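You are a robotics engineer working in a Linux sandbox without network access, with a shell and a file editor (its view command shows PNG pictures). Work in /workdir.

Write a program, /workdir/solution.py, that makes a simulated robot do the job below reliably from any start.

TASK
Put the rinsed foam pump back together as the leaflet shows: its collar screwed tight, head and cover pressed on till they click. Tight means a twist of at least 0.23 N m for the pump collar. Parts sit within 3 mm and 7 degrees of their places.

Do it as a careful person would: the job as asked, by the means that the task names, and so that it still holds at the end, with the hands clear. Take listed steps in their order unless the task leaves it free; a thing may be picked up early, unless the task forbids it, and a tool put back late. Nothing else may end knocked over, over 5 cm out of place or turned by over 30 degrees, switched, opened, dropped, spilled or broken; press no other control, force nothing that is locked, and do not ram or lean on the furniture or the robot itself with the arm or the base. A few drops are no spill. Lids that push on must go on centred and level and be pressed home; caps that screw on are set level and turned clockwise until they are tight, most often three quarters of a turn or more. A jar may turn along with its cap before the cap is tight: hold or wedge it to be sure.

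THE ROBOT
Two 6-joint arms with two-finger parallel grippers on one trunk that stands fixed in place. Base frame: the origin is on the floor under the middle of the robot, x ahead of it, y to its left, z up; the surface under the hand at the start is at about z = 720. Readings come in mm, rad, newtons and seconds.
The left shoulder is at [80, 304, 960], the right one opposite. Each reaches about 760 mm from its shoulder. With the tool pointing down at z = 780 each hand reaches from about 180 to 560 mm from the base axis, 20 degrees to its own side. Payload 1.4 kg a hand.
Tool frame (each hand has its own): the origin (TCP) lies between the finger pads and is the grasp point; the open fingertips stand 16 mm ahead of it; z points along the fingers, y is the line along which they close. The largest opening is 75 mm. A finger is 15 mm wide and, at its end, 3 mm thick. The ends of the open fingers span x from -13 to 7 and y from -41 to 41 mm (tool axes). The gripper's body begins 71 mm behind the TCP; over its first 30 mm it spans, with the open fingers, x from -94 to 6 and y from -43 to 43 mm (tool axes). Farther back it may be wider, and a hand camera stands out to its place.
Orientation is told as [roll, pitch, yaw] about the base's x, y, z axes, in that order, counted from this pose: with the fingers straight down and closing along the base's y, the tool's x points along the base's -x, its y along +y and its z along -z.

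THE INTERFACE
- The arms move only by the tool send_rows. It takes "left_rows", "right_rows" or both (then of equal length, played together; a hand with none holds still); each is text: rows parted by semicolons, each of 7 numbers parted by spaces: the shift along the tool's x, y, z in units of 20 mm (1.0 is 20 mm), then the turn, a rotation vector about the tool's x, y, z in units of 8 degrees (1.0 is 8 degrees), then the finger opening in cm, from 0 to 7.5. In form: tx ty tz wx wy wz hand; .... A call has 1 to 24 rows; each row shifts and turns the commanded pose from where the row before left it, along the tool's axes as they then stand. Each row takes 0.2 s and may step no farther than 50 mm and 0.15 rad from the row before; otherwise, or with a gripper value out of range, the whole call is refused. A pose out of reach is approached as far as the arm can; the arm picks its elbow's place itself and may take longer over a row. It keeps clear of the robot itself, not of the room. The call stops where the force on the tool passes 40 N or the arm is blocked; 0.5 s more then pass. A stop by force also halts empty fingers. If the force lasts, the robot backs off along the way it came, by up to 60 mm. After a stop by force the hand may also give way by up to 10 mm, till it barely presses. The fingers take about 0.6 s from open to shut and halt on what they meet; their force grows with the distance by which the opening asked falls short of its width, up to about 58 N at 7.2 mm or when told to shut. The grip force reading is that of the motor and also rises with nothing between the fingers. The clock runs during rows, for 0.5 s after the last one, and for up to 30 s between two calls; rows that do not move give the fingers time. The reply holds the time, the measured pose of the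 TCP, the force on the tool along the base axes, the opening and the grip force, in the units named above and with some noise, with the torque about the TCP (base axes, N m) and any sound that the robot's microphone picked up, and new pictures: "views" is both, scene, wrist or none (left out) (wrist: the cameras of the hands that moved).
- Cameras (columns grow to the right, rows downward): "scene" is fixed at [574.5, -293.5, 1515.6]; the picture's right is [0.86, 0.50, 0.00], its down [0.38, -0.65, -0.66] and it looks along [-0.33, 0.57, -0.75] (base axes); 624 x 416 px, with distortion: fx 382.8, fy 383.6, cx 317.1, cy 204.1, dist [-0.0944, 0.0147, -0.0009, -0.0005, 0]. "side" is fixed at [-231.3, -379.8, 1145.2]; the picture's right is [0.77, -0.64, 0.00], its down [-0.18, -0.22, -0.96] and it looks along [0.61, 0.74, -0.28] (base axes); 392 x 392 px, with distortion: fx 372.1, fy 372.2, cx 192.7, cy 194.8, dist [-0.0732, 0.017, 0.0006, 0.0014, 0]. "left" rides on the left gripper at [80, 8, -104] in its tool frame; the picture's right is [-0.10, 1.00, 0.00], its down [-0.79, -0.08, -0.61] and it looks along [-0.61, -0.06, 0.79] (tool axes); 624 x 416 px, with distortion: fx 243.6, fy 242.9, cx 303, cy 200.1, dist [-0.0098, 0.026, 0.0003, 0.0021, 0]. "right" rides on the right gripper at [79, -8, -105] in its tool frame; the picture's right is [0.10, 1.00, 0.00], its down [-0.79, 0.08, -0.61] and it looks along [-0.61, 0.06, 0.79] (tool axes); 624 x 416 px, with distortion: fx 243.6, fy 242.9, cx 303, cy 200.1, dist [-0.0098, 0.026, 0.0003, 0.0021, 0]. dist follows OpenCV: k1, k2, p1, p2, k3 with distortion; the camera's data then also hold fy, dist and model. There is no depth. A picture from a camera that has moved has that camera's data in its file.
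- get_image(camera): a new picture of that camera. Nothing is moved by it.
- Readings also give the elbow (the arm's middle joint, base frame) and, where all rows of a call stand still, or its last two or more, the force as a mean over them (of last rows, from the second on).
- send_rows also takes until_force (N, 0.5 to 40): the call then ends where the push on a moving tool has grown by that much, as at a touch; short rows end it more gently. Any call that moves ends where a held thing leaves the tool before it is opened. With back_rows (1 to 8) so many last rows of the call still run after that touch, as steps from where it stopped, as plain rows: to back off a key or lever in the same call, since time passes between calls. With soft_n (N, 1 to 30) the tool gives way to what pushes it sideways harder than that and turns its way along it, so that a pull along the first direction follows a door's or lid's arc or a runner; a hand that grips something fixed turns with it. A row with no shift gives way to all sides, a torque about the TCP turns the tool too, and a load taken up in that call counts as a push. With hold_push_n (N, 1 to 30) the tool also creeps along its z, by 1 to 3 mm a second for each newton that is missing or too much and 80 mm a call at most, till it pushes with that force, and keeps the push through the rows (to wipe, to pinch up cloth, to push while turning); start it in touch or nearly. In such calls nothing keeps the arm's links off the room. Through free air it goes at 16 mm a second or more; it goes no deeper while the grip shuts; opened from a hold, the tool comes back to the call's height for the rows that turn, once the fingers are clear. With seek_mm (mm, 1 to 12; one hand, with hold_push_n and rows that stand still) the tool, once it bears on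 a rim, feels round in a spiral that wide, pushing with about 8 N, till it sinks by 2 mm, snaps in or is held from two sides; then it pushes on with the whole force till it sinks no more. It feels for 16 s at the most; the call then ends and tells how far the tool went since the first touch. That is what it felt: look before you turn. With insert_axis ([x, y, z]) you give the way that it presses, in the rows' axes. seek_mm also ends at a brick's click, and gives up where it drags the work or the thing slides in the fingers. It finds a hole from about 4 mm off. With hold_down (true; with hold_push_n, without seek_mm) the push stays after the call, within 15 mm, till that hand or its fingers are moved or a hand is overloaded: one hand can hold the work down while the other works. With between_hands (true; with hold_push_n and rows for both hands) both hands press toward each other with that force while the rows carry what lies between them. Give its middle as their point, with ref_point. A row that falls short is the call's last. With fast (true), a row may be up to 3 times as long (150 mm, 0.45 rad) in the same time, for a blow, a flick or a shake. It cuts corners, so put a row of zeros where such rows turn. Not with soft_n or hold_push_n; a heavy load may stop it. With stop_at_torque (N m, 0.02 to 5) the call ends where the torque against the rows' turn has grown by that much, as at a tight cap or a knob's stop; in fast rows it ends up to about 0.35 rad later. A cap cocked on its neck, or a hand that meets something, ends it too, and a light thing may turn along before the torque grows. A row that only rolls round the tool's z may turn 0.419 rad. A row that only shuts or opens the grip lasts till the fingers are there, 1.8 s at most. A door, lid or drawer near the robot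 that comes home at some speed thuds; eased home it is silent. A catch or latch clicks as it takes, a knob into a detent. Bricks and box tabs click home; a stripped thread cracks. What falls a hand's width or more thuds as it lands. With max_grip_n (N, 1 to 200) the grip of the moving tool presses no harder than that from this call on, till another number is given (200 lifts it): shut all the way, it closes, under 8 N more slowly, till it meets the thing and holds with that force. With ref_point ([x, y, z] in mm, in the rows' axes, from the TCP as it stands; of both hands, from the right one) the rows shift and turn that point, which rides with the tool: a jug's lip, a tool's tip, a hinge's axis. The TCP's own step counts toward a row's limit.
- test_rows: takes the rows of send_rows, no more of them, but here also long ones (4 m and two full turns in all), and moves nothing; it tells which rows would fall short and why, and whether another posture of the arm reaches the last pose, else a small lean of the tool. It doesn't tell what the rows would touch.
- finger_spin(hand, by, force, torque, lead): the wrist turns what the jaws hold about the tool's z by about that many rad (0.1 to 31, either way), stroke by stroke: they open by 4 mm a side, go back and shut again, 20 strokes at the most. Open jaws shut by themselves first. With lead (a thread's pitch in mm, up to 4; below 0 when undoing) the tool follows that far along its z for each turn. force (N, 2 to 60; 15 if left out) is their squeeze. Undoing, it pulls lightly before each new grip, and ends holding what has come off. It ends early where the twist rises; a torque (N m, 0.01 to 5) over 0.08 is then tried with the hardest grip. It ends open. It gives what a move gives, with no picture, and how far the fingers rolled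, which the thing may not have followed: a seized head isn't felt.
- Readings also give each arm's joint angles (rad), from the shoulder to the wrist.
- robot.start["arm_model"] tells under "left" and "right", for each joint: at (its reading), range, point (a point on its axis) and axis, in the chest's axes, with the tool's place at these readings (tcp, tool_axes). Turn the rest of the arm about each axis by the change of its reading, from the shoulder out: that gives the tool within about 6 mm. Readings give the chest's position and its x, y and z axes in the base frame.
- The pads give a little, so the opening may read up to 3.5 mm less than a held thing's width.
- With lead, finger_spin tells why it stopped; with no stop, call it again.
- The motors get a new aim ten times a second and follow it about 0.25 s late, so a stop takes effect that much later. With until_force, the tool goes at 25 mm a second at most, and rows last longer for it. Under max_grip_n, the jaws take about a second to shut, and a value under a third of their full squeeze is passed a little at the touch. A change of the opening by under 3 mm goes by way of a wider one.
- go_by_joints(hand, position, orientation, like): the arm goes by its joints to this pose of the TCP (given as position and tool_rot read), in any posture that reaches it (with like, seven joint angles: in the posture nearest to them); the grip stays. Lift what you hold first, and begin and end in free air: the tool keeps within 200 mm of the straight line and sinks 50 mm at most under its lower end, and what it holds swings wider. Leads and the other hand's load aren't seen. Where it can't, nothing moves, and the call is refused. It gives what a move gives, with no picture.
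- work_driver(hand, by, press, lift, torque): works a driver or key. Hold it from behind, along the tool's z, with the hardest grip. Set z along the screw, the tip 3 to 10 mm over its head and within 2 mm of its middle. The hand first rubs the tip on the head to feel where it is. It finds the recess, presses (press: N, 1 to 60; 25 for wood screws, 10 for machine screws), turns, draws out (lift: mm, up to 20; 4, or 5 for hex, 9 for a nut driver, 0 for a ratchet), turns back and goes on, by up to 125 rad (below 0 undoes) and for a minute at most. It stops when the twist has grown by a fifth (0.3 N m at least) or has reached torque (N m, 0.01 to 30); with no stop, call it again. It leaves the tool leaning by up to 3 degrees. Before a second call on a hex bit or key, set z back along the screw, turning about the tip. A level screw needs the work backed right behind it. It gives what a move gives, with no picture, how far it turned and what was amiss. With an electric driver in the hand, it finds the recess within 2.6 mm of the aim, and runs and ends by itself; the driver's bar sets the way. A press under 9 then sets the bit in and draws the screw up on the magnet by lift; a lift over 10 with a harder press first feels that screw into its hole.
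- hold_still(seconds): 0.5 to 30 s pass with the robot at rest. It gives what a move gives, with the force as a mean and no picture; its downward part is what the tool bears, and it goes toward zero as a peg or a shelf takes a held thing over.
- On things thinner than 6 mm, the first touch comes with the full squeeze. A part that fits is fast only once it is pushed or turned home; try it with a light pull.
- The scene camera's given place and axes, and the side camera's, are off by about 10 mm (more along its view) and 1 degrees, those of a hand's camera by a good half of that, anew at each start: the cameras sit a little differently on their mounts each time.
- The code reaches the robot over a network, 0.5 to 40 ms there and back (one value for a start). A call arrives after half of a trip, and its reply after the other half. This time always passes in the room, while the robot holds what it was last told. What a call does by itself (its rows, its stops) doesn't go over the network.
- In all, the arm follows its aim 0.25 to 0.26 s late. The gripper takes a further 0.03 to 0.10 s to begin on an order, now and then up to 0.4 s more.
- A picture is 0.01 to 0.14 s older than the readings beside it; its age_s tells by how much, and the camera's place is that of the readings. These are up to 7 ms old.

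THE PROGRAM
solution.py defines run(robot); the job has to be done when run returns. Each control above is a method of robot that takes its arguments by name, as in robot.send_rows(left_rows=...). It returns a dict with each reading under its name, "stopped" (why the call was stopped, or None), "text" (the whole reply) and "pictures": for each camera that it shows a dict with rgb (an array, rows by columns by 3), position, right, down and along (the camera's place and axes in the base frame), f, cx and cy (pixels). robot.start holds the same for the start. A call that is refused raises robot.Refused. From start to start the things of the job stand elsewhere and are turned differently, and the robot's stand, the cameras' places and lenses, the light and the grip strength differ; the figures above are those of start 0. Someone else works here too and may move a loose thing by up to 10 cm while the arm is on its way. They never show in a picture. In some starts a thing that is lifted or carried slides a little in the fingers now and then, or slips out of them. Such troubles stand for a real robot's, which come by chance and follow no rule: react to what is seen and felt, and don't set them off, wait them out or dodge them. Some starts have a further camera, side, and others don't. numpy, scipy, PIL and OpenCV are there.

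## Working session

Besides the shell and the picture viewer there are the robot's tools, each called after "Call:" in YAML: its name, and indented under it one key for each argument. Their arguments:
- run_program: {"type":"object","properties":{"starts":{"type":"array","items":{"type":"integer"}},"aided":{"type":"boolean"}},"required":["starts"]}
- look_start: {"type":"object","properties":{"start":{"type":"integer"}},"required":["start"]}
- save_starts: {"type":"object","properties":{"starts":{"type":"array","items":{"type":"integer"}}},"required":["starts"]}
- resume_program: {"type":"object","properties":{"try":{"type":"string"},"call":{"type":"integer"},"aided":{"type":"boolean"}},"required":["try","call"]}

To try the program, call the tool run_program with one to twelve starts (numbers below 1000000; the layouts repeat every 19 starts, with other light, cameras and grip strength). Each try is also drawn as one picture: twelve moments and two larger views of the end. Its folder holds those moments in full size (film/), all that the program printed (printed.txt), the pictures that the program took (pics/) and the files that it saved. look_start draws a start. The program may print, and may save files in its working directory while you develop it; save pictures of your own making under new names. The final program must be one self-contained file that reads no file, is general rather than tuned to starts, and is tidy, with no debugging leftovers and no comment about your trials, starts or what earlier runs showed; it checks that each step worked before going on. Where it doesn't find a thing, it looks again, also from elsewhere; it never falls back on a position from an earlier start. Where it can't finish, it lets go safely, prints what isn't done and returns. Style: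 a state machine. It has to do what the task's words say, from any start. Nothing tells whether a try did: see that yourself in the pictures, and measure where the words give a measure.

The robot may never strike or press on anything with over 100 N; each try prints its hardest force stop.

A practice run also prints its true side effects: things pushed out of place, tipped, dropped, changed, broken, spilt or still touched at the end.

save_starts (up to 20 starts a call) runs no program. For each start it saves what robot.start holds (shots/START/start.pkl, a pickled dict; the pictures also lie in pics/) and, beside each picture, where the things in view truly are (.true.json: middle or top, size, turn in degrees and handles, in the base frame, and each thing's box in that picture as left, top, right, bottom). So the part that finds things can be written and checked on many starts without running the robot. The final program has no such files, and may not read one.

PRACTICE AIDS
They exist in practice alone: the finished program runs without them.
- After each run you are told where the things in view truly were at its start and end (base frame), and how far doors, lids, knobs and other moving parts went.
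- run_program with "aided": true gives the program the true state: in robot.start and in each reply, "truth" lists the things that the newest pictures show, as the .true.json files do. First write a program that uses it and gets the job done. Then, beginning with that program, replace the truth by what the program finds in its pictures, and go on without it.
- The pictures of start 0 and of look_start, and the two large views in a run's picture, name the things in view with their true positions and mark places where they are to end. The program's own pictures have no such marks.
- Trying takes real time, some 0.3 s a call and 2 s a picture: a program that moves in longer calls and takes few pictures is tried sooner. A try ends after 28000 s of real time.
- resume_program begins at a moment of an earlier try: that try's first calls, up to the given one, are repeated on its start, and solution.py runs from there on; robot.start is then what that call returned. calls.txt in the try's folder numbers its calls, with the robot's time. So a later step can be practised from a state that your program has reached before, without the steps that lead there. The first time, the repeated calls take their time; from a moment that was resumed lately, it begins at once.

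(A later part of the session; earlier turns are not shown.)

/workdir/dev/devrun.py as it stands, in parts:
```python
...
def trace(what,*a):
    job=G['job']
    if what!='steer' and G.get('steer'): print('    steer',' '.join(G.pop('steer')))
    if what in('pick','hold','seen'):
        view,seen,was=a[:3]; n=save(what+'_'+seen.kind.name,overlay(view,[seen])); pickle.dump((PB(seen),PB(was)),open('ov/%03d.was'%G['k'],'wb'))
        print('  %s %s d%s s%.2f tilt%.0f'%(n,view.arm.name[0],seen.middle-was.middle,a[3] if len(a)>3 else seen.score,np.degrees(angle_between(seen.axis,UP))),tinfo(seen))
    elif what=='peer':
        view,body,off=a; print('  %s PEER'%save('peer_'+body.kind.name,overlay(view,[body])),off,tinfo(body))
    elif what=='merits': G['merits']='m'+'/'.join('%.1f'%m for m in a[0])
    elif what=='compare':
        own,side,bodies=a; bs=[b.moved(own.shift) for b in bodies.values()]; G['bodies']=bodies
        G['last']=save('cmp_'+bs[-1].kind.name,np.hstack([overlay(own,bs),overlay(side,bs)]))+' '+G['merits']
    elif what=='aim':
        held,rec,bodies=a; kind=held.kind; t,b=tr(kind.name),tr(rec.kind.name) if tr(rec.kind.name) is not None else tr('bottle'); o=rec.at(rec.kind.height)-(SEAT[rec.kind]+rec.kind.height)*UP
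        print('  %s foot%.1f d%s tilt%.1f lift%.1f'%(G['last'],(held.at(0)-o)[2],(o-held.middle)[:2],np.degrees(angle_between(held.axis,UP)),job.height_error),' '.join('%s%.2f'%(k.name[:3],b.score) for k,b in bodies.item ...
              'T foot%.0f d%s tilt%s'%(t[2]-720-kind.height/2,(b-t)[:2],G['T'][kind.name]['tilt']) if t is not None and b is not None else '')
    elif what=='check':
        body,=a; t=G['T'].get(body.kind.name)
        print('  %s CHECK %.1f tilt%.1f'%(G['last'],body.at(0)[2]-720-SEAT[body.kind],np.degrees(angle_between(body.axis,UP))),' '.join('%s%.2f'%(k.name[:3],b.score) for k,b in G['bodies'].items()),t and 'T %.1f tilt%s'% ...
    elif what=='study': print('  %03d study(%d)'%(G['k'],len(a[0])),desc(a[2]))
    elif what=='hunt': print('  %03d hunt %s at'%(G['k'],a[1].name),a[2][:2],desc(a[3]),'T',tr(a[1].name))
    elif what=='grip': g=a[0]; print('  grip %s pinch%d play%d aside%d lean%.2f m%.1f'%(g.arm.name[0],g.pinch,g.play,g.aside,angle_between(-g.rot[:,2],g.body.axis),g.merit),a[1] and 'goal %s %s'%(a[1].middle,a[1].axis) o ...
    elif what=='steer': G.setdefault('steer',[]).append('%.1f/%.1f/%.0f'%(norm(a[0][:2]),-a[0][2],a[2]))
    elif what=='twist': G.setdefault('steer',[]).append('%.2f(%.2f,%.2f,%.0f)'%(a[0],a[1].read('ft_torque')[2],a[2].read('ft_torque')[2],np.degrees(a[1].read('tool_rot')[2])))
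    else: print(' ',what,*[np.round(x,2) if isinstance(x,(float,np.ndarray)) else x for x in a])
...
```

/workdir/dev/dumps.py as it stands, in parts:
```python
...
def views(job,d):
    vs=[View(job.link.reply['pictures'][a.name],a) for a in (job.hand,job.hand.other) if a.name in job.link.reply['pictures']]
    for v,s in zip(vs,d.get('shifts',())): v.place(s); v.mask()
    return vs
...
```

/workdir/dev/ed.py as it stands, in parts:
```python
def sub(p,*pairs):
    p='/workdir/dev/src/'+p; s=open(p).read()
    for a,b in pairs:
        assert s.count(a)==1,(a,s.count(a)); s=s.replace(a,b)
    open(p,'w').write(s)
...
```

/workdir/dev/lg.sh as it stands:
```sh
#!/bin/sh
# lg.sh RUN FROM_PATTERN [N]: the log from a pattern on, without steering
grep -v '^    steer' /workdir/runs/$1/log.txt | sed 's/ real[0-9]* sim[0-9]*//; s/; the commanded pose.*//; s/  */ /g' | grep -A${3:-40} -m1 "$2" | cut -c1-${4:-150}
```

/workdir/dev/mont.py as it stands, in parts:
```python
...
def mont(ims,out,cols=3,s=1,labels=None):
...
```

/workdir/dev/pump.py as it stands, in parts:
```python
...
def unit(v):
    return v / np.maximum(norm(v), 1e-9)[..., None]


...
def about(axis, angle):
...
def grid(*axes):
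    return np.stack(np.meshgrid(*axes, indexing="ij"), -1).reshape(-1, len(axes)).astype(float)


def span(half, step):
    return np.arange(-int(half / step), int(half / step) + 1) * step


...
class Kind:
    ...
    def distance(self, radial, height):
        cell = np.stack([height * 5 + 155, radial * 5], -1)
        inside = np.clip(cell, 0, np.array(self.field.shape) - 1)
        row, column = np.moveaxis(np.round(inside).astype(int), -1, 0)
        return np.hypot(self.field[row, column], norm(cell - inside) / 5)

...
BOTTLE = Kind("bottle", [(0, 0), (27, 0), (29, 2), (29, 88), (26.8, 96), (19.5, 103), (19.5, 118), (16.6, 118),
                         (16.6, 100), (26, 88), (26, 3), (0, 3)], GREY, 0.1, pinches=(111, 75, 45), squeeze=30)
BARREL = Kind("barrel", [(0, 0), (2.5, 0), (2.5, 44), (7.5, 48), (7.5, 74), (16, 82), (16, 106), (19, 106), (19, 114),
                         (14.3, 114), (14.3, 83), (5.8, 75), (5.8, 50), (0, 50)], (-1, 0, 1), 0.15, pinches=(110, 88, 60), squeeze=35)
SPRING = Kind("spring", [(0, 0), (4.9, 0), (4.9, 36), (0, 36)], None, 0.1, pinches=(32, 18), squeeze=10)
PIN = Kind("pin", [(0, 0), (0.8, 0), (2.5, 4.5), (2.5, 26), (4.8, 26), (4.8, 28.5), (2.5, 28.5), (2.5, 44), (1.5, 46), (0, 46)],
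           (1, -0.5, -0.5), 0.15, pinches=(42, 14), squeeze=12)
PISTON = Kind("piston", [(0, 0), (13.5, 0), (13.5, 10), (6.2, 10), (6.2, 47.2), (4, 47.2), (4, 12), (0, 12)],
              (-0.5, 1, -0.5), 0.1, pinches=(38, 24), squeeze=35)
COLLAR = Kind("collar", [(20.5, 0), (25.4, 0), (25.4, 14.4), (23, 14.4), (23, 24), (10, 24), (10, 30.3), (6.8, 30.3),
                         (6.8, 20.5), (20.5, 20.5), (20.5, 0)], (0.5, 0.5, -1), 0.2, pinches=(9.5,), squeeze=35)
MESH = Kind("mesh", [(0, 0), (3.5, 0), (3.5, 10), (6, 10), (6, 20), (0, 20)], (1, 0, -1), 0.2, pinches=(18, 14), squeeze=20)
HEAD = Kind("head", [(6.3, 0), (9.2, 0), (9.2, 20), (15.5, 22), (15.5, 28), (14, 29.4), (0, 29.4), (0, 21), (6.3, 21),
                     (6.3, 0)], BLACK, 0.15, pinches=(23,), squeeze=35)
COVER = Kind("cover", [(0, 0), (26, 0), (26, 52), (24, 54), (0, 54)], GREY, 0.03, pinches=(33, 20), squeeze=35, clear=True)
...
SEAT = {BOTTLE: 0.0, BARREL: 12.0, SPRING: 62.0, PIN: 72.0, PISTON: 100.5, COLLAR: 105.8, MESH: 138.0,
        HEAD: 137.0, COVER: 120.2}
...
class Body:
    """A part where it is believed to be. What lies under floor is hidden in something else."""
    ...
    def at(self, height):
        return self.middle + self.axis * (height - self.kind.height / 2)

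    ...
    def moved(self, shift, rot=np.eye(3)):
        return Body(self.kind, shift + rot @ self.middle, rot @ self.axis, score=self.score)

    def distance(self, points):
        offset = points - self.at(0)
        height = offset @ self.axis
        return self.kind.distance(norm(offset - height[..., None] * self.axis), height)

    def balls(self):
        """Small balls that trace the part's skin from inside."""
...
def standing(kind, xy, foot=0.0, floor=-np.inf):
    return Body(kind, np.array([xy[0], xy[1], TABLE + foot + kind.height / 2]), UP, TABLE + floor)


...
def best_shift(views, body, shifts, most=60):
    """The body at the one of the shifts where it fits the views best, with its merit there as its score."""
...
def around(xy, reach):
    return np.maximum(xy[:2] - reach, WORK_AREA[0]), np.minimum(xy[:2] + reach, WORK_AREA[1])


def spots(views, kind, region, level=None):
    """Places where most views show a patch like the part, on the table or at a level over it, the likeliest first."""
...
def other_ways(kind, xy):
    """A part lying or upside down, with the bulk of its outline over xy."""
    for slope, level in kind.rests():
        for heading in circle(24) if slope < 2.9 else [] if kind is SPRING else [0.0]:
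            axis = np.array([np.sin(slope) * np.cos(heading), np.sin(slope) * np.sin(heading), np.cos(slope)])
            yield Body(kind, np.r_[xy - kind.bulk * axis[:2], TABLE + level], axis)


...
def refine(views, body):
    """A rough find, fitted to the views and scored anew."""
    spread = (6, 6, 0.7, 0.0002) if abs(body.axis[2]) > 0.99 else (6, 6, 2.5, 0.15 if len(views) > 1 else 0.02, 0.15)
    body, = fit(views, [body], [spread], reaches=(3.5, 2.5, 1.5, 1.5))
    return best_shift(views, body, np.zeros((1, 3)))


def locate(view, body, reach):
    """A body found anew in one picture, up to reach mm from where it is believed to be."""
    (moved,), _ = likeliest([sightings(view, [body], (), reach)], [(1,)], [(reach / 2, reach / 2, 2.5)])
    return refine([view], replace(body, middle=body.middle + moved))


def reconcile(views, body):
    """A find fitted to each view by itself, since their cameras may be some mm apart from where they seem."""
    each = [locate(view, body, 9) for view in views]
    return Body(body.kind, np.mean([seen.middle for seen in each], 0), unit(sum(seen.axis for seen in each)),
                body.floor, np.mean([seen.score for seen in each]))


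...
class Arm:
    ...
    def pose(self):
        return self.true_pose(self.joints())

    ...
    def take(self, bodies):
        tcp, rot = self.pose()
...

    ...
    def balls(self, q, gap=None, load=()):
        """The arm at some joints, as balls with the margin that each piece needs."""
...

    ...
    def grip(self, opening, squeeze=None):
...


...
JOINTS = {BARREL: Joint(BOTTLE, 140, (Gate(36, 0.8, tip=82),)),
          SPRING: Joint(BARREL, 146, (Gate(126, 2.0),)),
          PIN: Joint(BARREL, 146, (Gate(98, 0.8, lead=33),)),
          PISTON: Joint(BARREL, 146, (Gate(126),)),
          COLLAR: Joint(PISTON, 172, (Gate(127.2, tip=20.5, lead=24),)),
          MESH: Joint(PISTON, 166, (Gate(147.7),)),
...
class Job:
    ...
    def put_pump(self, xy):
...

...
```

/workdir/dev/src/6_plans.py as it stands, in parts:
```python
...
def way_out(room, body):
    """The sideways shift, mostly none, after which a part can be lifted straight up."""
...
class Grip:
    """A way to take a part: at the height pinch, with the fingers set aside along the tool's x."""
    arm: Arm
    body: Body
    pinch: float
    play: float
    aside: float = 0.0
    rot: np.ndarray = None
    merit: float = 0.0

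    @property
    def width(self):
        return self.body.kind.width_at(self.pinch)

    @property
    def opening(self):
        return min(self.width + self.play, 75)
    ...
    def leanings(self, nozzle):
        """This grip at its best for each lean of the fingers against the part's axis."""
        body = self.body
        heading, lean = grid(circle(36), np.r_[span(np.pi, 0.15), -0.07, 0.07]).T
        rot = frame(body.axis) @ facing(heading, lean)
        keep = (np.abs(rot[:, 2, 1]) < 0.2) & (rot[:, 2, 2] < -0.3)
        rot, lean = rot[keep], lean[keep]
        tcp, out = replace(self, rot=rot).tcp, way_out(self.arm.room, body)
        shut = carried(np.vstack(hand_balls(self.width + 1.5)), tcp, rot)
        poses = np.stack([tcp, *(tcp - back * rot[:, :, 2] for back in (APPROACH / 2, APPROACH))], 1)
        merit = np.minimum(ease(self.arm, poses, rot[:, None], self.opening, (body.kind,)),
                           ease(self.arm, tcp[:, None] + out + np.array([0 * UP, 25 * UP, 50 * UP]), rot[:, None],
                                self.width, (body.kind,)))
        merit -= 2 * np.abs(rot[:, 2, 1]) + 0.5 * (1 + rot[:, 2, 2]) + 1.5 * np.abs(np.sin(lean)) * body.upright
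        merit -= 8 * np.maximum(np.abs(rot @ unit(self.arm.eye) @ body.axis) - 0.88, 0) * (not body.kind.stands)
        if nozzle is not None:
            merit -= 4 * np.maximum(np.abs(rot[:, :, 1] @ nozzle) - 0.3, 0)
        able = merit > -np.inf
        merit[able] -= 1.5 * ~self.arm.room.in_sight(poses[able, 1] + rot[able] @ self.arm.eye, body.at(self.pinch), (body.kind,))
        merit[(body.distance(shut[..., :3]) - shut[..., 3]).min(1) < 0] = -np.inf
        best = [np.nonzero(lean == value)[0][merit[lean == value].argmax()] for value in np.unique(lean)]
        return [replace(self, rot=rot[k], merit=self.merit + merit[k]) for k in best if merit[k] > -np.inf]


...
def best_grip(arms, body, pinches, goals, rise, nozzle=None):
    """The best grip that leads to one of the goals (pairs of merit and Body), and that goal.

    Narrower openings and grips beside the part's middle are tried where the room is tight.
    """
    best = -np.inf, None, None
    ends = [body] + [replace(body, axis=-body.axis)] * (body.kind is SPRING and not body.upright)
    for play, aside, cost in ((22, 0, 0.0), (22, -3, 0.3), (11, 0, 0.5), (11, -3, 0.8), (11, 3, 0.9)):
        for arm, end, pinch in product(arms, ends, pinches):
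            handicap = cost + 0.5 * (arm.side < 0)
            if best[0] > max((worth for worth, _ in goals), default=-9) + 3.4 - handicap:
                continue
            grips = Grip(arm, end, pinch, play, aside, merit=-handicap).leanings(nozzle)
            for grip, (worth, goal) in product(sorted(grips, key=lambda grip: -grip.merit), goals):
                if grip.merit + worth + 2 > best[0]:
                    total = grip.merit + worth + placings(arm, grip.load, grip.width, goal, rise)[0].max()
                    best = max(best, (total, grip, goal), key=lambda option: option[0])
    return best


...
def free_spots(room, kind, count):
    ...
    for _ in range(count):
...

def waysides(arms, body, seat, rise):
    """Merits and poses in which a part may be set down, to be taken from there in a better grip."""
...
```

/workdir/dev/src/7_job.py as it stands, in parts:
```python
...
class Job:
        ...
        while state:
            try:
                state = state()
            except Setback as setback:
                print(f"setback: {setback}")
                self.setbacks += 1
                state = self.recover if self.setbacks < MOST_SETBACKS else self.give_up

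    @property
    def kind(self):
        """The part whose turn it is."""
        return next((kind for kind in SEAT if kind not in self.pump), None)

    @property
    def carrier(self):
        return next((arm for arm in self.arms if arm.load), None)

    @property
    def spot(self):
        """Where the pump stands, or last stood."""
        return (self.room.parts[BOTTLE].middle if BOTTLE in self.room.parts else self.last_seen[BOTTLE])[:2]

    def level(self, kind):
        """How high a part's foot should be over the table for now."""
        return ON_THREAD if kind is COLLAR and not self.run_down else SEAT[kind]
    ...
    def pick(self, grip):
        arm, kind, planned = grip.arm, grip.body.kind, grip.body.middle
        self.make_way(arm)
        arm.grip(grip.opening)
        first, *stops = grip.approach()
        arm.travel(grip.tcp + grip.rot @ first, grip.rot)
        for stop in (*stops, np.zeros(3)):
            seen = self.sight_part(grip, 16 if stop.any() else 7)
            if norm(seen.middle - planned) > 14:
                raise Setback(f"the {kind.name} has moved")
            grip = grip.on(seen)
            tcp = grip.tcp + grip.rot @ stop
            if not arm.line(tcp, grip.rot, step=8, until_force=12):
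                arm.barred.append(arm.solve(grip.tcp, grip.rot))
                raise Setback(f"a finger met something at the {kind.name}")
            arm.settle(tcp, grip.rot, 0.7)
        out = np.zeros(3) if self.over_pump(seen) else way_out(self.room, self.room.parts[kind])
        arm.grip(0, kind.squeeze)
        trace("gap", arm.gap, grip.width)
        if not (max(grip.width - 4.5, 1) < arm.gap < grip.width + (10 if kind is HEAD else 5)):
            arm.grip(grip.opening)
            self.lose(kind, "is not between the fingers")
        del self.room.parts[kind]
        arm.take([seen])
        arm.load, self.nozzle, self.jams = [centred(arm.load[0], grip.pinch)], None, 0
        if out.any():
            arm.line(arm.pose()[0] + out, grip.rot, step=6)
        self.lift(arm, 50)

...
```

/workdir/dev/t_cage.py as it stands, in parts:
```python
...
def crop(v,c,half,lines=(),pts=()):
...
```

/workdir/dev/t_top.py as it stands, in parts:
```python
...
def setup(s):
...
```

```bash
cd /workdir/dev; ls surveys | head -30; cat t_dry.py; cat both.sh; cat build.sh; cat drops.py
```

```text
0.pkl
1.pkl
10.pkl
11.pkl
12.pkl
13.pkl
14.pkl
15.pkl
16.pkl
17.pkl
18.pkl
2.pkl
3.pkl
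4.pkl
5.pkl
6.pkl
7.pkl
8.pkl
9.pkl
cal0.pk
cal1.pk
cal10.pk
cal11.pk
cal12.pk
cal13.pk
cal14.pk
cal15.pk
cal16.pk
cal17.pk
cal18.pk
"""Dry run of the whole state machine on a kinematic stand-in, vision stubbed."""
import os; os.environ['OMP_NUM_THREADS']=os.environ['OPENBLAS_NUM_THREADS']='1'
from t_top import *; import pump,io,contextlib,traceback
def dry(s,change=None):
    job=setup(s); rb=job.link.robot; job.surveyed=True; o=[]; t0=time.time(); pump.MOST_SETBACKS=4
    if change: change(job)
    class V: pass
    job.link.look=lambda *arms:[V() for a in arms]
    pump.best_shift=lambda v,b,s,**k:replace(b,score=1); pump.refine=lambda v,b:b
    pump.sightings=lambda *a:None; pump.likeliest=lambda *a:(np.zeros((1,3)),[1.0])
    pump.search=lambda v,room,kind,region,e=None:room.parts.get(kind); pump.locate=lambda v,b,r:replace(b,score=1)
    def nozzle(v,b): return np.array([np.cos(s),np.sin(s),0])
    pump.find_nozzle=nozzle; pump.align=lambda *a:None; pump.find_in_bore=lambda *a:np.zeros(3)
    class V:
        eye=np.array([300,200,2000.])
        shift=np.zeros(3)
        def shows(s,p): return False
    def compare(arm,extra,spread,reach): return {**{b.kind:replace(b,score=1) for b in job.outside()},extra.kind:replace(extra,score=1)}
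    job.compare=compare
    def trace(what,*a):
        if what=='grip':
            g=a[0]; rb.w={g.arm.name:g.width}
            if a[1] or g.merit<1.3 or g.arm.side<0: o.append('%s:%s p%d o%d a%d l%.1f m%.1f%s'%(g.body.kind.name[:3],g.arm.name[0],g.pinch,g.play,g.aside,angle_between(-g.rot[:,2],g.body.axis),g.merit,' SHIFT' if a[1] else ''))
        if what=='twist': rb.r['left_ft_torque']=np.add(rb.r['left_ft_torque'],[0,0,0.1])
        if what=='check':
            job.link.snaps=1
            if a[0].kind in (BARREL,MESH): o.append('at%s'%job.spot.round())
    pump.trace=trace
    pr=job.pinch_round
    def pinch_round(arm,kind,sq): rb.w[arm.name]=2*kind.radius; pr(arm,kind,sq)
    job.pinch_round=pinch_round
    rel=job.release
    def release(arm,*a): rel(arm,*a); rb.w={}
    job.release=release; job.survey=job.choose
    out=io.StringIO()
    with contextlib.redirect_stdout(out):
        try: job.run()
        except Exception: print(traceback.format_exc())
    return '%s %s | %s calls %d t%.0f'%(s,' | '.join(o),out.getvalue().replace("setback: the head's nozzle would be between the fingers\n",'N ').replace('The pump is assembled.','OK').replace('\nsetback','; ').strip()[:900],rb.n,time.time()-t0)
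if __name__=='__main__':
    for s in map(int,sys.argv[1:]): print(dry(s),flush=True)
#!/bin/sh
cd /workdir/dev; sh build.sh; export OMP_NUM_THREADS=1 OPENBLAS_NUM_THREADS=1
python3 $1 0 1 2 3 4 5 6 7 8 9 > /tmp/a.txt 2>&1 &  python3 $1 10 11 12 13 14 15 16 17 18 > /tmp/b.txt 2>&1; wait; cat /tmp/a.txt /tmp/b.txt
#!/bin/sh
cd /workdir/dev; cat src/[0-9]*.py > pump.py
"""Dev only: lets held things fall, the way a slip does."""
import os,re,devrun; from devrun import *
def dropper(plan):
    def hook(job):
        m=re.search(r'start(\d+)',os.getcwd()); s=int(m[1]) if m else 0
        todo=list(plan.get(s,'').split()); rng=np.random.default_rng(s); rb=job.link.robot; send=rb.send_rows; print('DROPS',s,todo)
        def send_rows(**kw):
            arm=job.carrier; key=arm and arm.name+'_rows'
            name=arm and ('pump' if len(arm.load)>1 else arm.load[0].kind.name)
            if name in todo and key in kw and len(kw)==1:
                rows=kw[key].split(';')
                if len(rows)>4 and (rng.random()<0.45 or G.get('skipped')):
                    todo.remove(name); G['skipped']=False; n=rng.integers(2,len(rows)+1); gap=arm.gap
                    send(**{key:';'.join(rows[:n])}); send(**{key:'0 0 0 0 0 0 %.2f'%min(7.5,gap/10+0.9)}); send(**{key:';'.join(['0 0 0 0 0 0 %.2f'%min(7.5,gap/10+0.9)]*3)})
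                    r=send(**{key:'0 0 0 0 0 0 0'}); print('DROPPED',name,'row',n,'of',len(rows),'at',np.round(r[arm.name+'_position']),'gap',r[arm.name+'_finger_gap']); return r
                G['skipped']=len(rows)>4
            return send(**kw)
        rb.send_rows=send_rows
        if 'shift' in todo:
            ins=job.insert
            def insert():
                if 'shift' in todo and job.kind is PISTON:
                    todo.remove('shift'); xy=max((job.spot+70*about(2,a)[:2,0] for a in circle(12)),key=lambda p:spot_merit(job.room,BOTTLE,p[None])[0]+0*p[0]); print('SHIFTED',job.spot,xy); job.put_pump(xy)
                return ins()
            job.insert=insert
    return hook
```

```bash
cd /workdir/dev; cp -r src src_v7; sed -n 1,30p t_top.py; cat > e1.py <<'E'
from ed import *
sub('6_plans.py',
('''    """A way to take a part: at the height pinch, with the fingers set aside along the tool's x."""''',
 '''    """A way to take a part: at the height pinch, with the fingers set aside along the tool's x.

    A lying part may be taken askew by skew. It then swivels on the table as the fingers shut.
    """'''),
('''    aside: float = 0.0
    rot:''','''    aside: float = 0.0
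    skew: float = 0.0
    rot:'''),
('''    @property
    def load(self):
        return self.body.moved(-self.rot.T @ self.tcp, self.rot.T)
''','''    @property
    def gripped(self):
        pinch = self.body.at(self.pinch)
        return self.body.moved(-pinch).moved(pinch, about(2, self.skew))

    @property
    def load(self):
        return self.gripped.moved(-self.rot.T @ self.tcp, self.rot.T)
'''),
('''        body = self.body
        heading, lean''','''        body = self.gripped
        heading, lean'''),
('''way_out(self.arm.room, body)''','''way_out(self.arm.room, self.body)'''),
('''    Narrower openings and grips beside the part's middle are tried where the room is tight.''',
 '''    Narrower openings, grips beside the part's middle and grips askew are tried where the room is tight.'''),
('''    for play, aside, cost in ((22, 0, 0.0), (22, -3, 0.3), (11, 0, 0.5), (11, -3, 0.8), (11, 3, 0.9)):
''','''    ways = [(22, 0, 0, 0.0), (22, -3, 0, 0.3), (11, 0, 0, 0.5), (11, -3, 0, 0.8), (11, 3, 0, 0.9)]
    askew = [(22, 0, skew, 0.7 + 2 * abs(skew)) for skew in (0.3, -0.3, 0.55, -0.55)]
    for play, aside, skew, cost in ways + askew * (abs(body.axis[2]) < 0.7):
'''),
('''Grip(arm, end, pinch, play, aside, merit''','''Grip(arm, end, pinch, play, aside, skew, merit'''))
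sub('7_job.py',('''        arm.take([seen])
        arm.load, self.nozzle''','''        arm.take([grip.gripped])
        arm.load, self.nozzle'''))
sub('../devrun.py',("aside%d lean","aside%d skew%.1f lean"),("g.play,g.aside,angle","g.play,g.aside,g.skew,angle"))
E
python3 e1.py; sh build.sh; cat > e1.py <<'E'
from t_cage import *
import time
job,d=load('041_start48',13); room=job.room
for ax in ([1,-0.07,0.02],[1,0,0.15],[1,0.07,0.1]):
  body=Body(SPRING,np.array([253,303.4,726.7]),unit(np.array(ax)))
  room.parts[SPRING]=body
  seat=standing(SPRING,job.spot,SEAT[SPRING]); rise=84
  t=time.time(); m,g,_=best_grip(job.arms,body,[32],[(0,seat)],rise); print(m,g and (g.arm.name,g.pinch,g.play,g.skew,g.merit,g.rot[:,2].round(2).tolist()),time.time()-t)
  m,g,goal=best_grip(job.arms,body,SPRING.pinches,waysides(job.arms,body,seat,rise),60); print(m,g and (g.arm.name,g.pinch,g.play,g.skew,g.merit,g.rot[:,2].round(2).tolist(),goal.middle,goal.axis),time.time()-t)
E
python3 e1.py
```

```text
from t_plan import *
def setup(s):
    S=pickle.load(open(f'surveys/{s}.pkl','rb')); E,P=pickle.load(open(f'surveys/cal{s}.pk','rb')); blocks,parts=pickle.load(open(f'surveys/map{s}.pk','rb'))
    rb=Fake(S[0]); rb.w={}; job=Job(rb); room=job.room; room.blocks=blocks
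    for a,e in zip(job.arms,E): a.error=e
    room.parts={k:Body(k,*parts[k.name]) for k in SEAT}
    if s==14: _,_,_,T=survey(s); room.parts[SPRING]=Body(SPRING,T['spring'][0]['c'],UP)
    return job
def top(room,label):
    g=grid(np.arange(700,100,-2.),np.arange(600,-250,-2.)); im=np.zeros((len(g),3),np.uint8)+40
    for z,c in ((723,(90,90,90)),(732,(150,150,150)),(750,(120,200,120)),(790,(80,160,255)),(845,(80,80,255))):
        im[room.distance(np.c_[g,np.full(len(g),z)],('table',))<1.5]=c
    im=im.reshape(300,-1,3).copy()
    for k,b in room.parts.items(): cv2.putText(im,k.name[:3],(int((600-b.middle[1])/2)+4,int((700-b.middle[0])/2)),0,0.35,(255,255,255))
    cv2.putText(im,str(label),(4,16),0,0.6,(0,255,255)); return im
if __name__=='__main__':
    from mont import mont
    mont([top(setup(s).room,s) for s in map(int,sys.argv[1:])],'/tmp/top.png',4)Traceback (most recent call last):
  File "/workdir/dev/e1.py", line 8, in <module>
    t=time.time(); m,g,_=best_grip(job.arms,body,[32],[(0,seat)],rise); print(m,g and (g.arm.name,g.pinch,g.play,g.skew,g.merit,g.rot[:,2].round(2).tolist()),time.time()-t)
                         ~~~~~~~~~^^^^^^^^^^^^^^^^^^^^^^^^^^^^^^^^^^^^
  File "/workdir/dev/pump.py", line 1433, in best_grip
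    for play, aside, skew, cost in ways + askew * (abs(body.axis[2]) < 0.7):
                                          ~~~~~~^~~~~~~~~~~~~~~~~~~~~~~~~~~
TypeError: can't multiply sequence by non-int of type 'numpy.bool'
```

```bash
cd /workdir/dev; sed -i 's/in ways + askew \* (abs(body.axis\[2\]) < 0.7):/in ways + askew if abs(body.axis[2]) < 0.7 else ways:/' src/6_plans.py; sh build.sh; python3 e1.py
cat > t_mc.py <<'E'
"""Monte Carlo: can a part be gripped where it may have been moved or have fallen?"""
import os; os.environ['OMP_NUM_THREADS']=os.environ['OPENBLAS_NUM_THREADS']='1'
from t_top import *
for s in map(int,sys.argv[1:]):
    job=setup(s); room=job.room; rng=np.random.default_rng(s); bad=[]; n=0; t0=time.time()
    home=dict(room.parts)
    for kind in (BARREL,SPRING,SPRING,PIN,PISTON,COLLAR,MESH,MESH,HEAD,COVER):
        room.parts={k:b for k,b in home.items() if list(SEAT).index(k)>=list(SEAT).index(kind)}
        spot=next(free_spots(room,BOTTLE,1))[1]; job.pump=list(SEAT)[:list(SEAT).index(kind)]; job.run_down=COLLAR in job.pump; job.put_pump(spot)
        for _ in range(100):
            xy=home[kind].middle[:2]+rng.uniform(55,100)*about(2,rng.uniform(0,7))[:2,0]
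            ways=list(other_ways(kind,xy)); lying=kind in (BARREL,PIN) or kind in (MESH,SPRING) and rng.random()<0.7
            body=ways[rng.integers(len(ways))] if lying else standing(kind,xy)
            if room.distance(body.balls()[:,:3],(kind,'table')).min()>6 and 190<xy[0]<600: break
        room.parts[kind]=body; n+=1
        seat,rise=standing(kind,spot,SEAT[kind]),JOINTS[kind].hover-SEAT[kind]
        m,g,_=best_grip(job.arms,body,[kind.pinch],[(0,seat)],rise)
        if g is None: m,g,_=best_grip(job.arms,body,kind.pinches,waysides(job.arms,body,seat,rise),60)
        if g is None: bad.append('%s %s %s'%(kind.name,body.middle.round(),body.axis))
        elif g.skew: bad.append('(skew %s %s)'%(kind.name,body.middle.round()))
    print(s,n,bad,'t%.0f'%(time.time()-t0),flush=True)
E
time sh both.sh t_mc.py
```

```text
-inf None 1.2307255268096924
1.0143347605475959 ('left', 18, 22, 0.3, np.float64(-1.73714950392188), [-0.23, 0.12, -0.97], array([270. , 230. , 724.9]), array([1., 0., 0.])) 6.1526939868927
-inf None 1.112201452255249
0.2605013199120336 ('left', 18, 22, 0.3, np.float64(-2.098698487975125), [-0.27, 0.09, -0.96], array([270. , 230. , 724.9]), array([-0., -1.,  0.])) 5.891068458557129
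-inf None 1.1946115493774414
0.8517246509362033 ('left', 32, 22, 0.55, np.float64(-1.5176420850034709), [-0.22, -0.16, -0.96], array([270. , 230. , 724.9]), array([0., 1., 0.])) 6.070753812789917
0 10 [] t8
1 10 [] t7
2 10 ['(skew barrel [256. 195. 733.])', '(skew mesh [388. 214. 726.])'] t7
3 10 ['(skew barrel [511. 265. 733.])', '(skew mesh [492. 260. 726.])'] t11
4 10 ['(skew pin [292. 270. 724.])'] t10
5 10 ['(skew spring [470. 446. 725.])'] t5
6 10 ['barrel [531. 201. 777.] [ 0.  0. -1.]'] t19
7 10 ['(skew spring [206.  74. 725.])', '(skew mesh [240. 387. 726.])'] t28
8 10 [] t12
9 10 ['(skew mesh [381. 225. 726.])'] t9
10 10 [] t10
11 10 ['(skew pin [253. 392. 724.])'] t9
12 10 ['pin [269. 186. 724.] [1.  0.  0.1]', '(skew mesh [294.  91. 726.])'] t12
13 10 ['(skew mesh [272. 231. 726.])'] t9
14 10 ['(skew barrel [295. 460. 733.])'] t8
15 10 ['(skew spring [200. -33. 725.])', '(skew mesh [194. 374. 726.])'] t10
16 10 ['(skew pin [248. 275. 724.])'] t14
17 10 ['(skew barrel [429. 525. 733.])', '(skew mesh [489. 495. 726.])'] t12
18 10 [] t10
real	2m5.206s
user	3m41.801s
sys	0m2.283s
```

```bash
cd /workdir/dev; sh lg.sh 041_start41 DROPPED 45 170
```

```text
DROPPED mesh row 12 of 16 at [525. 304. 968.] gap 0.2
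setback: the mesh left the fingers
RECOVER mesh call547
 051 hunt mesh at [530. 300.] [503.3 335.4 729.9] s0.65 tilt0 T[-7.7 -3.6 -0.1] 180 T [511. 339. 730.]
 053 study(2) [509.5 337.5 729.1] s0.70 tilt180 T[-1.5 -1.5 -0.9] 180
 055 study(2) [507.1 335.8 728.6] s0.65 tilt180 T[-3.9 -3.2 -1.4] 180
FETCH mesh call563
 grip l pinch14 play11 aside0 lean2.10 m0.4 goal [418.3 161.7 726. ] [ 0.7 -0.7 0. ]
 056_pick_mesh l d[ 5.1 -1.7 -0.4] s0.69 tilt180 T[ 1.2 -4.9 -1.9] 180
 057_pick_mesh l d[0.2 2.4 0.2] s0.73 tilt180 T[ 1.3 -2.5 -1.7] 180
 gap 0.0 12.0
setback: the mesh is not between the fingers
RECOVER mesh call577
 058 hunt mesh at [510. 340.] None T [511. 339. 730.]
 059 hunt mesh at [510. 300.] [509.8 329.5 729.9] s0.60 tilt0 T[-1.2 -9.5 -0.1] 180 T [511. 339. 730.]
 061 study(2) [509.5 337.7 729.1] s0.79 tilt180 T[-1.5 -1.3 -0.9] 180
 063 study(2) [508. 335.7 728.6] s0.59 tilt180 T[-3. -3.3 -1.4] 180
FETCH mesh call601
 grip l pinch14 play11 aside0 lean2.10 m0.5 goal [418.3 161.7 726. ] [ 0.7 -0.7 0. ]
 064_pick_mesh l d[ 4. -1.3 -0.8] s0.74 tilt180 T[ 1. -4.6 -2.2] 180
 065_pick_mesh l d[0.7 2.4 0.2] s0.73 tilt180 T[ 1.7 -2.2 -2.1] 180
 gap 0.0 12.0
setback: the mesh is not between the fingers
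RECOVER mesh call617
 066 hunt mesh at [510. 340.] None T [511. 339. 730.]
 067 hunt mesh at [510. 300.] [509.8 329.5 729.9] s0.61 tilt0 T[-1.2 -9.5 -0.1] 180 T [511. 339. 730.]
 069 study(2) [509.6 337.6 728.9] s0.79 tilt180 T[-1.4 -1.4 -1.1] 180
 071 study(2) [509.4 335.4 729.7] s0.59 tilt180 T[-1.6 -3.6 -0.3] 180
FETCH mesh call641
 grip l pinch14 play11 aside0 lean2.10 m0.6 goal [418.3 161.7 726. ] [ 0.7 -0.7 0. ]
 072_pick_mesh l d[ 2.8 -1.9 -0.9] s0.73 tilt180 T[ 1.2 -5.5 -1.2] 180
 073_pick_mesh l d[0.3 1.9 0.2] s0.71 tilt180 T[ 1.4 -3.6 -1. ] 180
 gap 0.0 12.0
setback: the mesh is not between the fingers
RECOVER mesh call657
 074 hunt mesh at [510. 340.] None T [511. 339. 730.]
 075 hunt mesh at [510. 300.] None T [511. 339. 730.]
 076 hunt mesh at [430. 380.] None T [511. 339. 730.]
 077 hunt mesh at [510. 240.] None T [511. 339. 730.]
 align 1.48 [ 8.9 -4.1 2.6]
 078 hunt mesh at [470. 280.] None T [511. 339. 730.]
 079 hunt mesh at [390. 360.] None T [511. 339. 730.]
 080 hunt mesh at [410. 180.] None T [511. 339. 730.]
 081 hunt mesh at [610. 360.] None T [511. 339. 730.]
 082 hunt mesh at [270. 80.] None T [511. 339. 730.]
 083 hunt mesh at [330. 0.] None T [511. 339. 730.]
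```

```bash
cd /workdir/dev; sh lg.sh 041_start39 SHIFTED 34 170; tail -8 /workdir/runs/041_start39/log.txt | cut -c1-200; echo; sh lg.sh 041_start45 DROPPED 50 150
```

```text
SHIFTED [350.1 247.4] [315.1 186.8]
INSERT piston call177
setback: the bottle is not where it was
RECOVER piston call183
FIND_PUMP piston call183
 022 hunt bottle at [310. 180.] [353.7 252. 779. ] s0.74 tilt0 T[-5.3 9. 0. ] 0 T [359. 243. 779.]
 022 study(0) None
 023 hunt bottle at [310. 220.] [350. 249.6 779. ] s0.76 tilt0 T[-9. 6.6 0. ] 0 T [359. 243. 779.]
 023 study(0) None
 024 hunt bottle at [350. 200.] [350.6 248.8 779. ] s0.64 tilt0 T[-8.4 5.8 0. ] 0 T [359. 243. 779.]
 024 study(0) None
 025 hunt bottle at [270. 180.] [357.9 252.3 779. ] s0.73 tilt0 T[-1.1 9.3 0. ] 0 T [359. 243. 779.]
 025 study(0) None
 026 hunt bottle at [310. 140.] [359.1 250.1 779. ] s0.67 tilt0 T[0.1 7.1 0. ] 0 T [359. 243. 779.]
 026 study(0) None
 027 hunt bottle at [270. 220.] [349.9 250.5 779. ] s0.77 tilt0 T[-9.1 7.5 0. ] 0 T [359. 243. 779.]
 027 study(0) None
 028 hunt bottle at [350. 240.] [351.3 246.1 779. ] s0.73 tilt0 T[-7.7 3.1 0. ] 0 T [359. 243. 779.]
 028 study(0) None
 029 hunt bottle at [270. 140.] [358.1 249.8 779. ] s0.58 tilt0 T[-0.9 6.8 0. ] 0 T [359. 243. 779.]
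 029 study(0) None
 030 hunt bottle at [350. 160.] [353.3 248.7 779. ] s0.75 tilt0 T[-5.7 5.7 0. ] 0 T [359. 243. 779.]
 030 study(0) None
 031 hunt bottle at [310. 260.] [349.1 246.9 779. ] s0.76 tilt0 T[-9.9 3.9 0. ] 0 T [359. 243. 779.]
 031 study(0) None
 032 hunt bottle at [390. 220.] [349.2 246. 779. ] s0.71 tilt0 T[-9.8 3. 0. ] 0 T [359. 243. 779.]
 032 study(0) None
 033 hunt bottle at [310. 100.] None T [359. 243. 779.]
 034 hunt bottle at [410. 180.] [346.8 249. 779. ] s0.61 tilt0 T[-12.2 6. 0. ] 0 T [359. 243. 779.]
 034 study(0) None
 034 hunt bottle at [390. 260.] None T [359. 243. 779.]
 034 hunt bottle at [350. 280.] None T [359. 243. 779.]
 034 hunt bottle at [230. 240.] None T [359. 243. 779.]
setback: the bottle is nowhere to be seen
RECOVER piston call224
setback: the bottle is nowhere to be seen
GIVE_UP piston call344 real864 sim582
FREE_BOTTLE piston call344 real864 sim582
SET_ASIDE piston call348 real874 sim593
PUT_DOWN piston call348 real874 sim593
setback: there is no room for the left arm where it should go
Not done: the piston is not fitted; the collar is not fitted; the mesh is not fitted; the head is not fitted; the cover is not fitted; the collar is not tight
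END calls 348 pics 98 real 874 cpu 97 setbacks 25 MB 345

DROPPED pump row 14 of 24 at [270. 166. 924.] gap 0.1
setback: the collar left the fingers
RECOVER mesh call457
FIND_PUMP mesh call457
 046 hunt bottle at [270. 140.] None T [259. 176. 779.]
 047 hunt bottle at [230. 140.] None T [259. 176. 779.]
 048 hunt bottle at [270. 220.] [257.3 169.7 779. ] s0.59 tilt0 T[-1.7 -6.3 0. ] 0 T [259. 176. 779.]
 050 study(2) None
 052 study(2) None
 053 hunt bottle at [190. 180.] [254.5 168.8 779. ] s0.71 tilt0 T[-4.5 -7.2 0. ] 0 T [259. 176. 779.]
 055 study(2) None
 057 study(2) None
 058 hunt bottle at [210. 100.] [253.9 169.1 779. ] s0.70 tilt0 T[-5.1 -6.9 0. ] 0 T [259. 176. 779.]
 060 study(2) None
 062 study(2) None
 063 hunt bottle at [250. 80.] [253.6 169.2 779. ] s0.71 tilt0 T[-5.4 -6.8 0. ] 0 T [259. 176. 779.]
 065 study(2) None
 067 study(2) [225.9 287.1 751.9] s0.41 tilt94 T[-33.1 111.1 -27.1] 0
 069 study(2) None
setback: the bottle is not where it seemed to be
RECOVER bottle call545
 070 hunt bottle at [230. 280.] [253.4 286.9 749.9] s0.41 tilt90 T[ -5.6 110.9 -29.1] 0 T [259. 176. 779.]
 072 study(2) None
 073 hunt bottle at [210. 440.] None T [259. 176. 779.]
 074 hunt bottle at [170. 320.] None T [259. 176. 779.]
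 075 hunt bottle at [230. 120.] None T [259. 176. 779.]
 076 hunt bottle at [190. 120.] None T [259. 176. 779.]
 077 hunt bottle at [170. 360.] None T [259. 176. 779.]
 078 hunt bottle at [490. 320.] None T [259. 176. 779.]
 079 hunt bottle at [450. 60.] None T [259. 176. 779.]
 080 hunt bottle at [570. 480.] None T [259. 176. 779.]
 081 hunt bottle at [510. -60.] None T [259. 176. 779.]
 082 hunt bottle at [470. 500.] None T [259. 176. 779.]
 083 hunt bottle at [190. 180.] None T [259. 176. 779.]
 084 hunt bottle at [570. -80.] None T [259. 176. 779.]
 084 hunt bottle at [430. 220.] None T [259. 176. 779.]
 085 hunt bottle at [530. 140.] None T [259. 176. 779.]
 086 hunt bottle at [170. 360.] None T [259. 176. 779.]
setback: the bottle is nowhere to be seen
RECOVER bottle call615
 087 hunt bottle at [230. 280.] [255. 165.6 779. ] s0.46 tilt0 T[ -4. -10.4 -0. ] 0 T [259. 176. 779.]
 089 study(2) None
 091 study(2) None
 092 hunt bottle at [170. 200.] [193.5 78.7 779.1] s0.54 tilt0 T[-65.5 -97.3 0.1] 0 T [259. 176. 779.]
 094 study(2) None
 095 hunt bottle at [270. 180.] None T [259. 176. 779.]
 096 hunt bottle at [210. 200.] None T [259. 176. 779.]
 097 hunt bottle at [210. 460.] None T [259. 176. 779.]
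 align 1.45 [-1. -4. 2.3]
 098 hunt bottle at [410. 300.] None T [259. 176. 779.]
 099 hunt bottle at [230. 160.] None T [259. 176. 779.]
```

```bash
cd /workdir/dev; cat > e1.py <<'E'
from t_cage import *
ims=[];L=[]
for k in (56,57,58,59):
    job,d=load('041_start41',k); v=views(job,d)[0]; T=np.array(d['T']['mesh']['centre']); tcp,rot=job.hand.pose()
    ims.append(crop(v,T,50,pts=[T,tcp+rot@[0,0,10]])); L.append('41 %d'%k); print(k,tcp,rot[:,2].round(2).tolist(),rot[:,1].round(2).tolist(),job.hand.gap)
for k in (48,49,50,53):
    job,d=load('041_start45',k); v=views(job,d)[0]; T=np.array(d['T']['bottle']['centre'])
    ims.append(crop(v,T+40*UP,110,pts=[T,T+60*UP])); L.append('45 %d'%k); print(k,v.eye,job.hand.name,{n:(t['centre'],t['tilt']) for n,t in d['T'].items() if n in('collar','bottle')},job.run_down)
mont(ims,'/tmp/m.png',4,1,L)
E
python3 e1.py
```

```text
56 [499.7 290.3 794.8] [0.15, 0.85, -0.51] [0.98, -0.18, -0.0] 22.8
57 [508.5 313.5 778.6] [0.16, 0.85, -0.51] [0.98, -0.18, 0.0] 22.8
58 [483.8 330.3 816.3] [0.57, -0.0, -0.82] [0.0, 1.0, -0.0] 75.1
59 [521.1 300.3 828.2] [0.02, 0.3, -0.95] [-1.0, -0.0, -0.02] 75.1
48 [270.6 394.  980.1] left {'bottle': ([259.0, 176.0, 779.0], 0), 'collar': ([259.0, 176.0, 841.0], 0)} True
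49 [  83.   172.5 1025.8] left {'bottle': ([259.0, 176.0, 779.0], 0), 'collar': ([259.0, 176.0, 841.0], 0)} True
50 [ 343.3  320.7 1023.8] left {'bottle': ([259.0, 176.0, 779.0], 0), 'collar': ([259.0, 176.0, 841.0], 0)} True
53 [ 267.4  259.6 1016. ] left {'bottle': ([259.0, 176.0, 779.0], 0), 'collar': ([259.0, 176.0, 841.0], 0)} True
```

View /tmp/m.png

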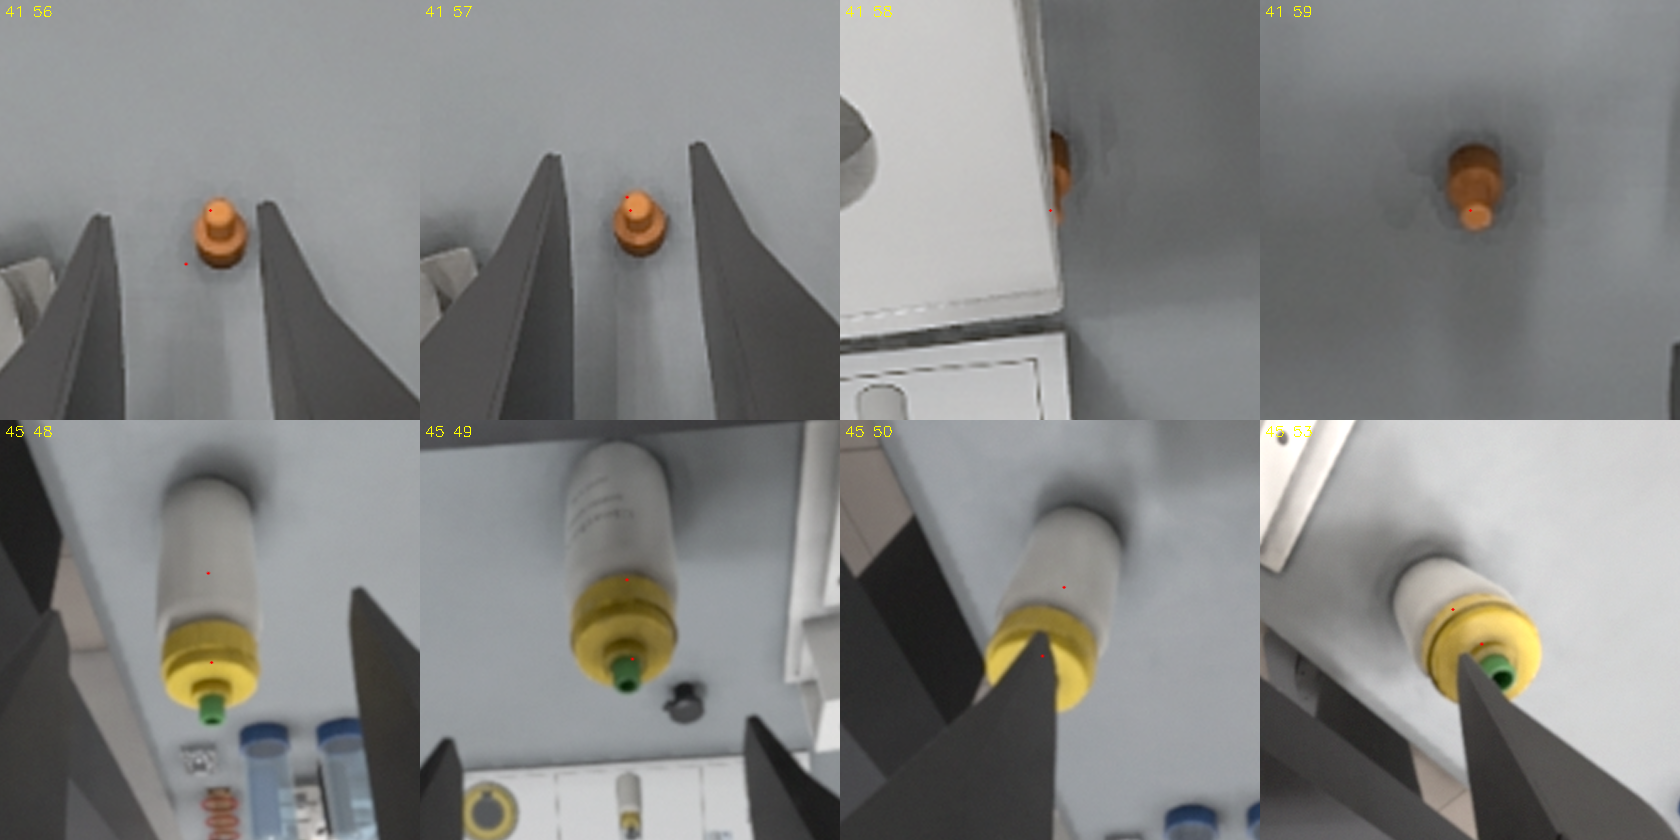

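```bash
cd /workdir/dev; cat > e1.py <<'E'
from t_cage import *
for run,pairs,top,foot in (('041_start45',((49,50),(51,52),(54,55),(56,57),(59,60),(64,65),(88,89)),COLLAR,105.8),):
  for ks in pairs:
    vs=[]
    for k in ks:
        job,d=load(run,k); vs+=views(job,d)
    T=np.array(d['T']['bottle']['centre']); region=around(T,100); shifts=grid(span(14,2),span(14,2),[0]); out=[]
    for xy in islice(spots(vs,top,region,124),2):
        b=refine(vs,best_shift(vs,standing(top,xy,foot,0),shifts)); r=reconcile(vs,b); out.append((b.middle[:2]-T[:2],round(b.score,2),r.middle[:2]-T[:2],round(r.score,2),[round(locate(v,b,9).score,2) for v in vs],[round(locate(v,b,16).score,2) for v in vs]))
    print(ks,out[0],out[1][1::2])
E
python3 e1.py
```

```text
(49, 50) (array([-2.9, -6.8]), np.float64(0.2), array([-5.3, -5.2]), np.float64(0.3), [np.float64(0.59), np.float64(0.0)], [np.float64(0.57), np.float64(0.0)]) (np.float64(0.2), np.float64(0.3), [np.float64(0.57), np.float64(0.0)])
(51, 52) (array([-5.5, -6.9]), np.float64(0.7), array([-3.6, -8.4]), np.float64(0.62), [np.float64(0.66), np.float64(0.57)], [np.float64(0.66), np.float64(0.57)]) (np.float64(0.42), np.float64(0.62), [np.float64(0.67), np.float64(0.57)])
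(54, 55) (array([-2.4, -6.8]), np.float64(0.19), array([-5.1, -5.3]), np.float64(0.3), [np.float64(0.59), np.float64(0.0)], [np.float64(0.58), np.float64(0.0)]) (np.float64(0.19), np.float64(0.3), [np.float64(0.58), np.float64(0.0)])
(56, 57) (array([-5.6, -6.9]), np.float64(0.7), array([-3.7, -8.3]), np.float64(0.61), [np.float64(0.66), np.float64(0.56)], [np.float64(0.66), np.float64(0.56)]) (np.float64(0.4), np.float64(0.61), [np.float64(0.67), np.float64(0.56)])
(59, 60) (array([-2.4, -6.8]), np.float64(0.21), array([-5.3, -5.7]), np.float64(0.29), [np.float64(0.59), np.float64(0.0)], [np.float64(0.58), np.float64(0.0)]) (np.float64(0.43), np.float64(0.26), [np.float64(0.54), np.float64(0.0)])
(64, 65) (array([-2.3, -6.6]), np.float64(0.2), array([-5.3, -5.3]), np.float64(0.3), [np.float64(0.6), np.float64(0.0)], [np.float64(0.58), np.float64(0.0)]) (np.float64(0.2), np.float64(0.3), [np.float64(0.58), np.float64(0.0)])
(88, 89) (array([-2.4, -6.6]), np.float64(0.19), array([-5.1, -5.1]), np.float64(0.29), [np.float64(0.59), np.float64(0.0)], [np.float64(0.57), np.float64(0.0)]) (np.float64(0.44), np.float64(0.26), [np.float64(0.54), np.float64(0.0)])
```

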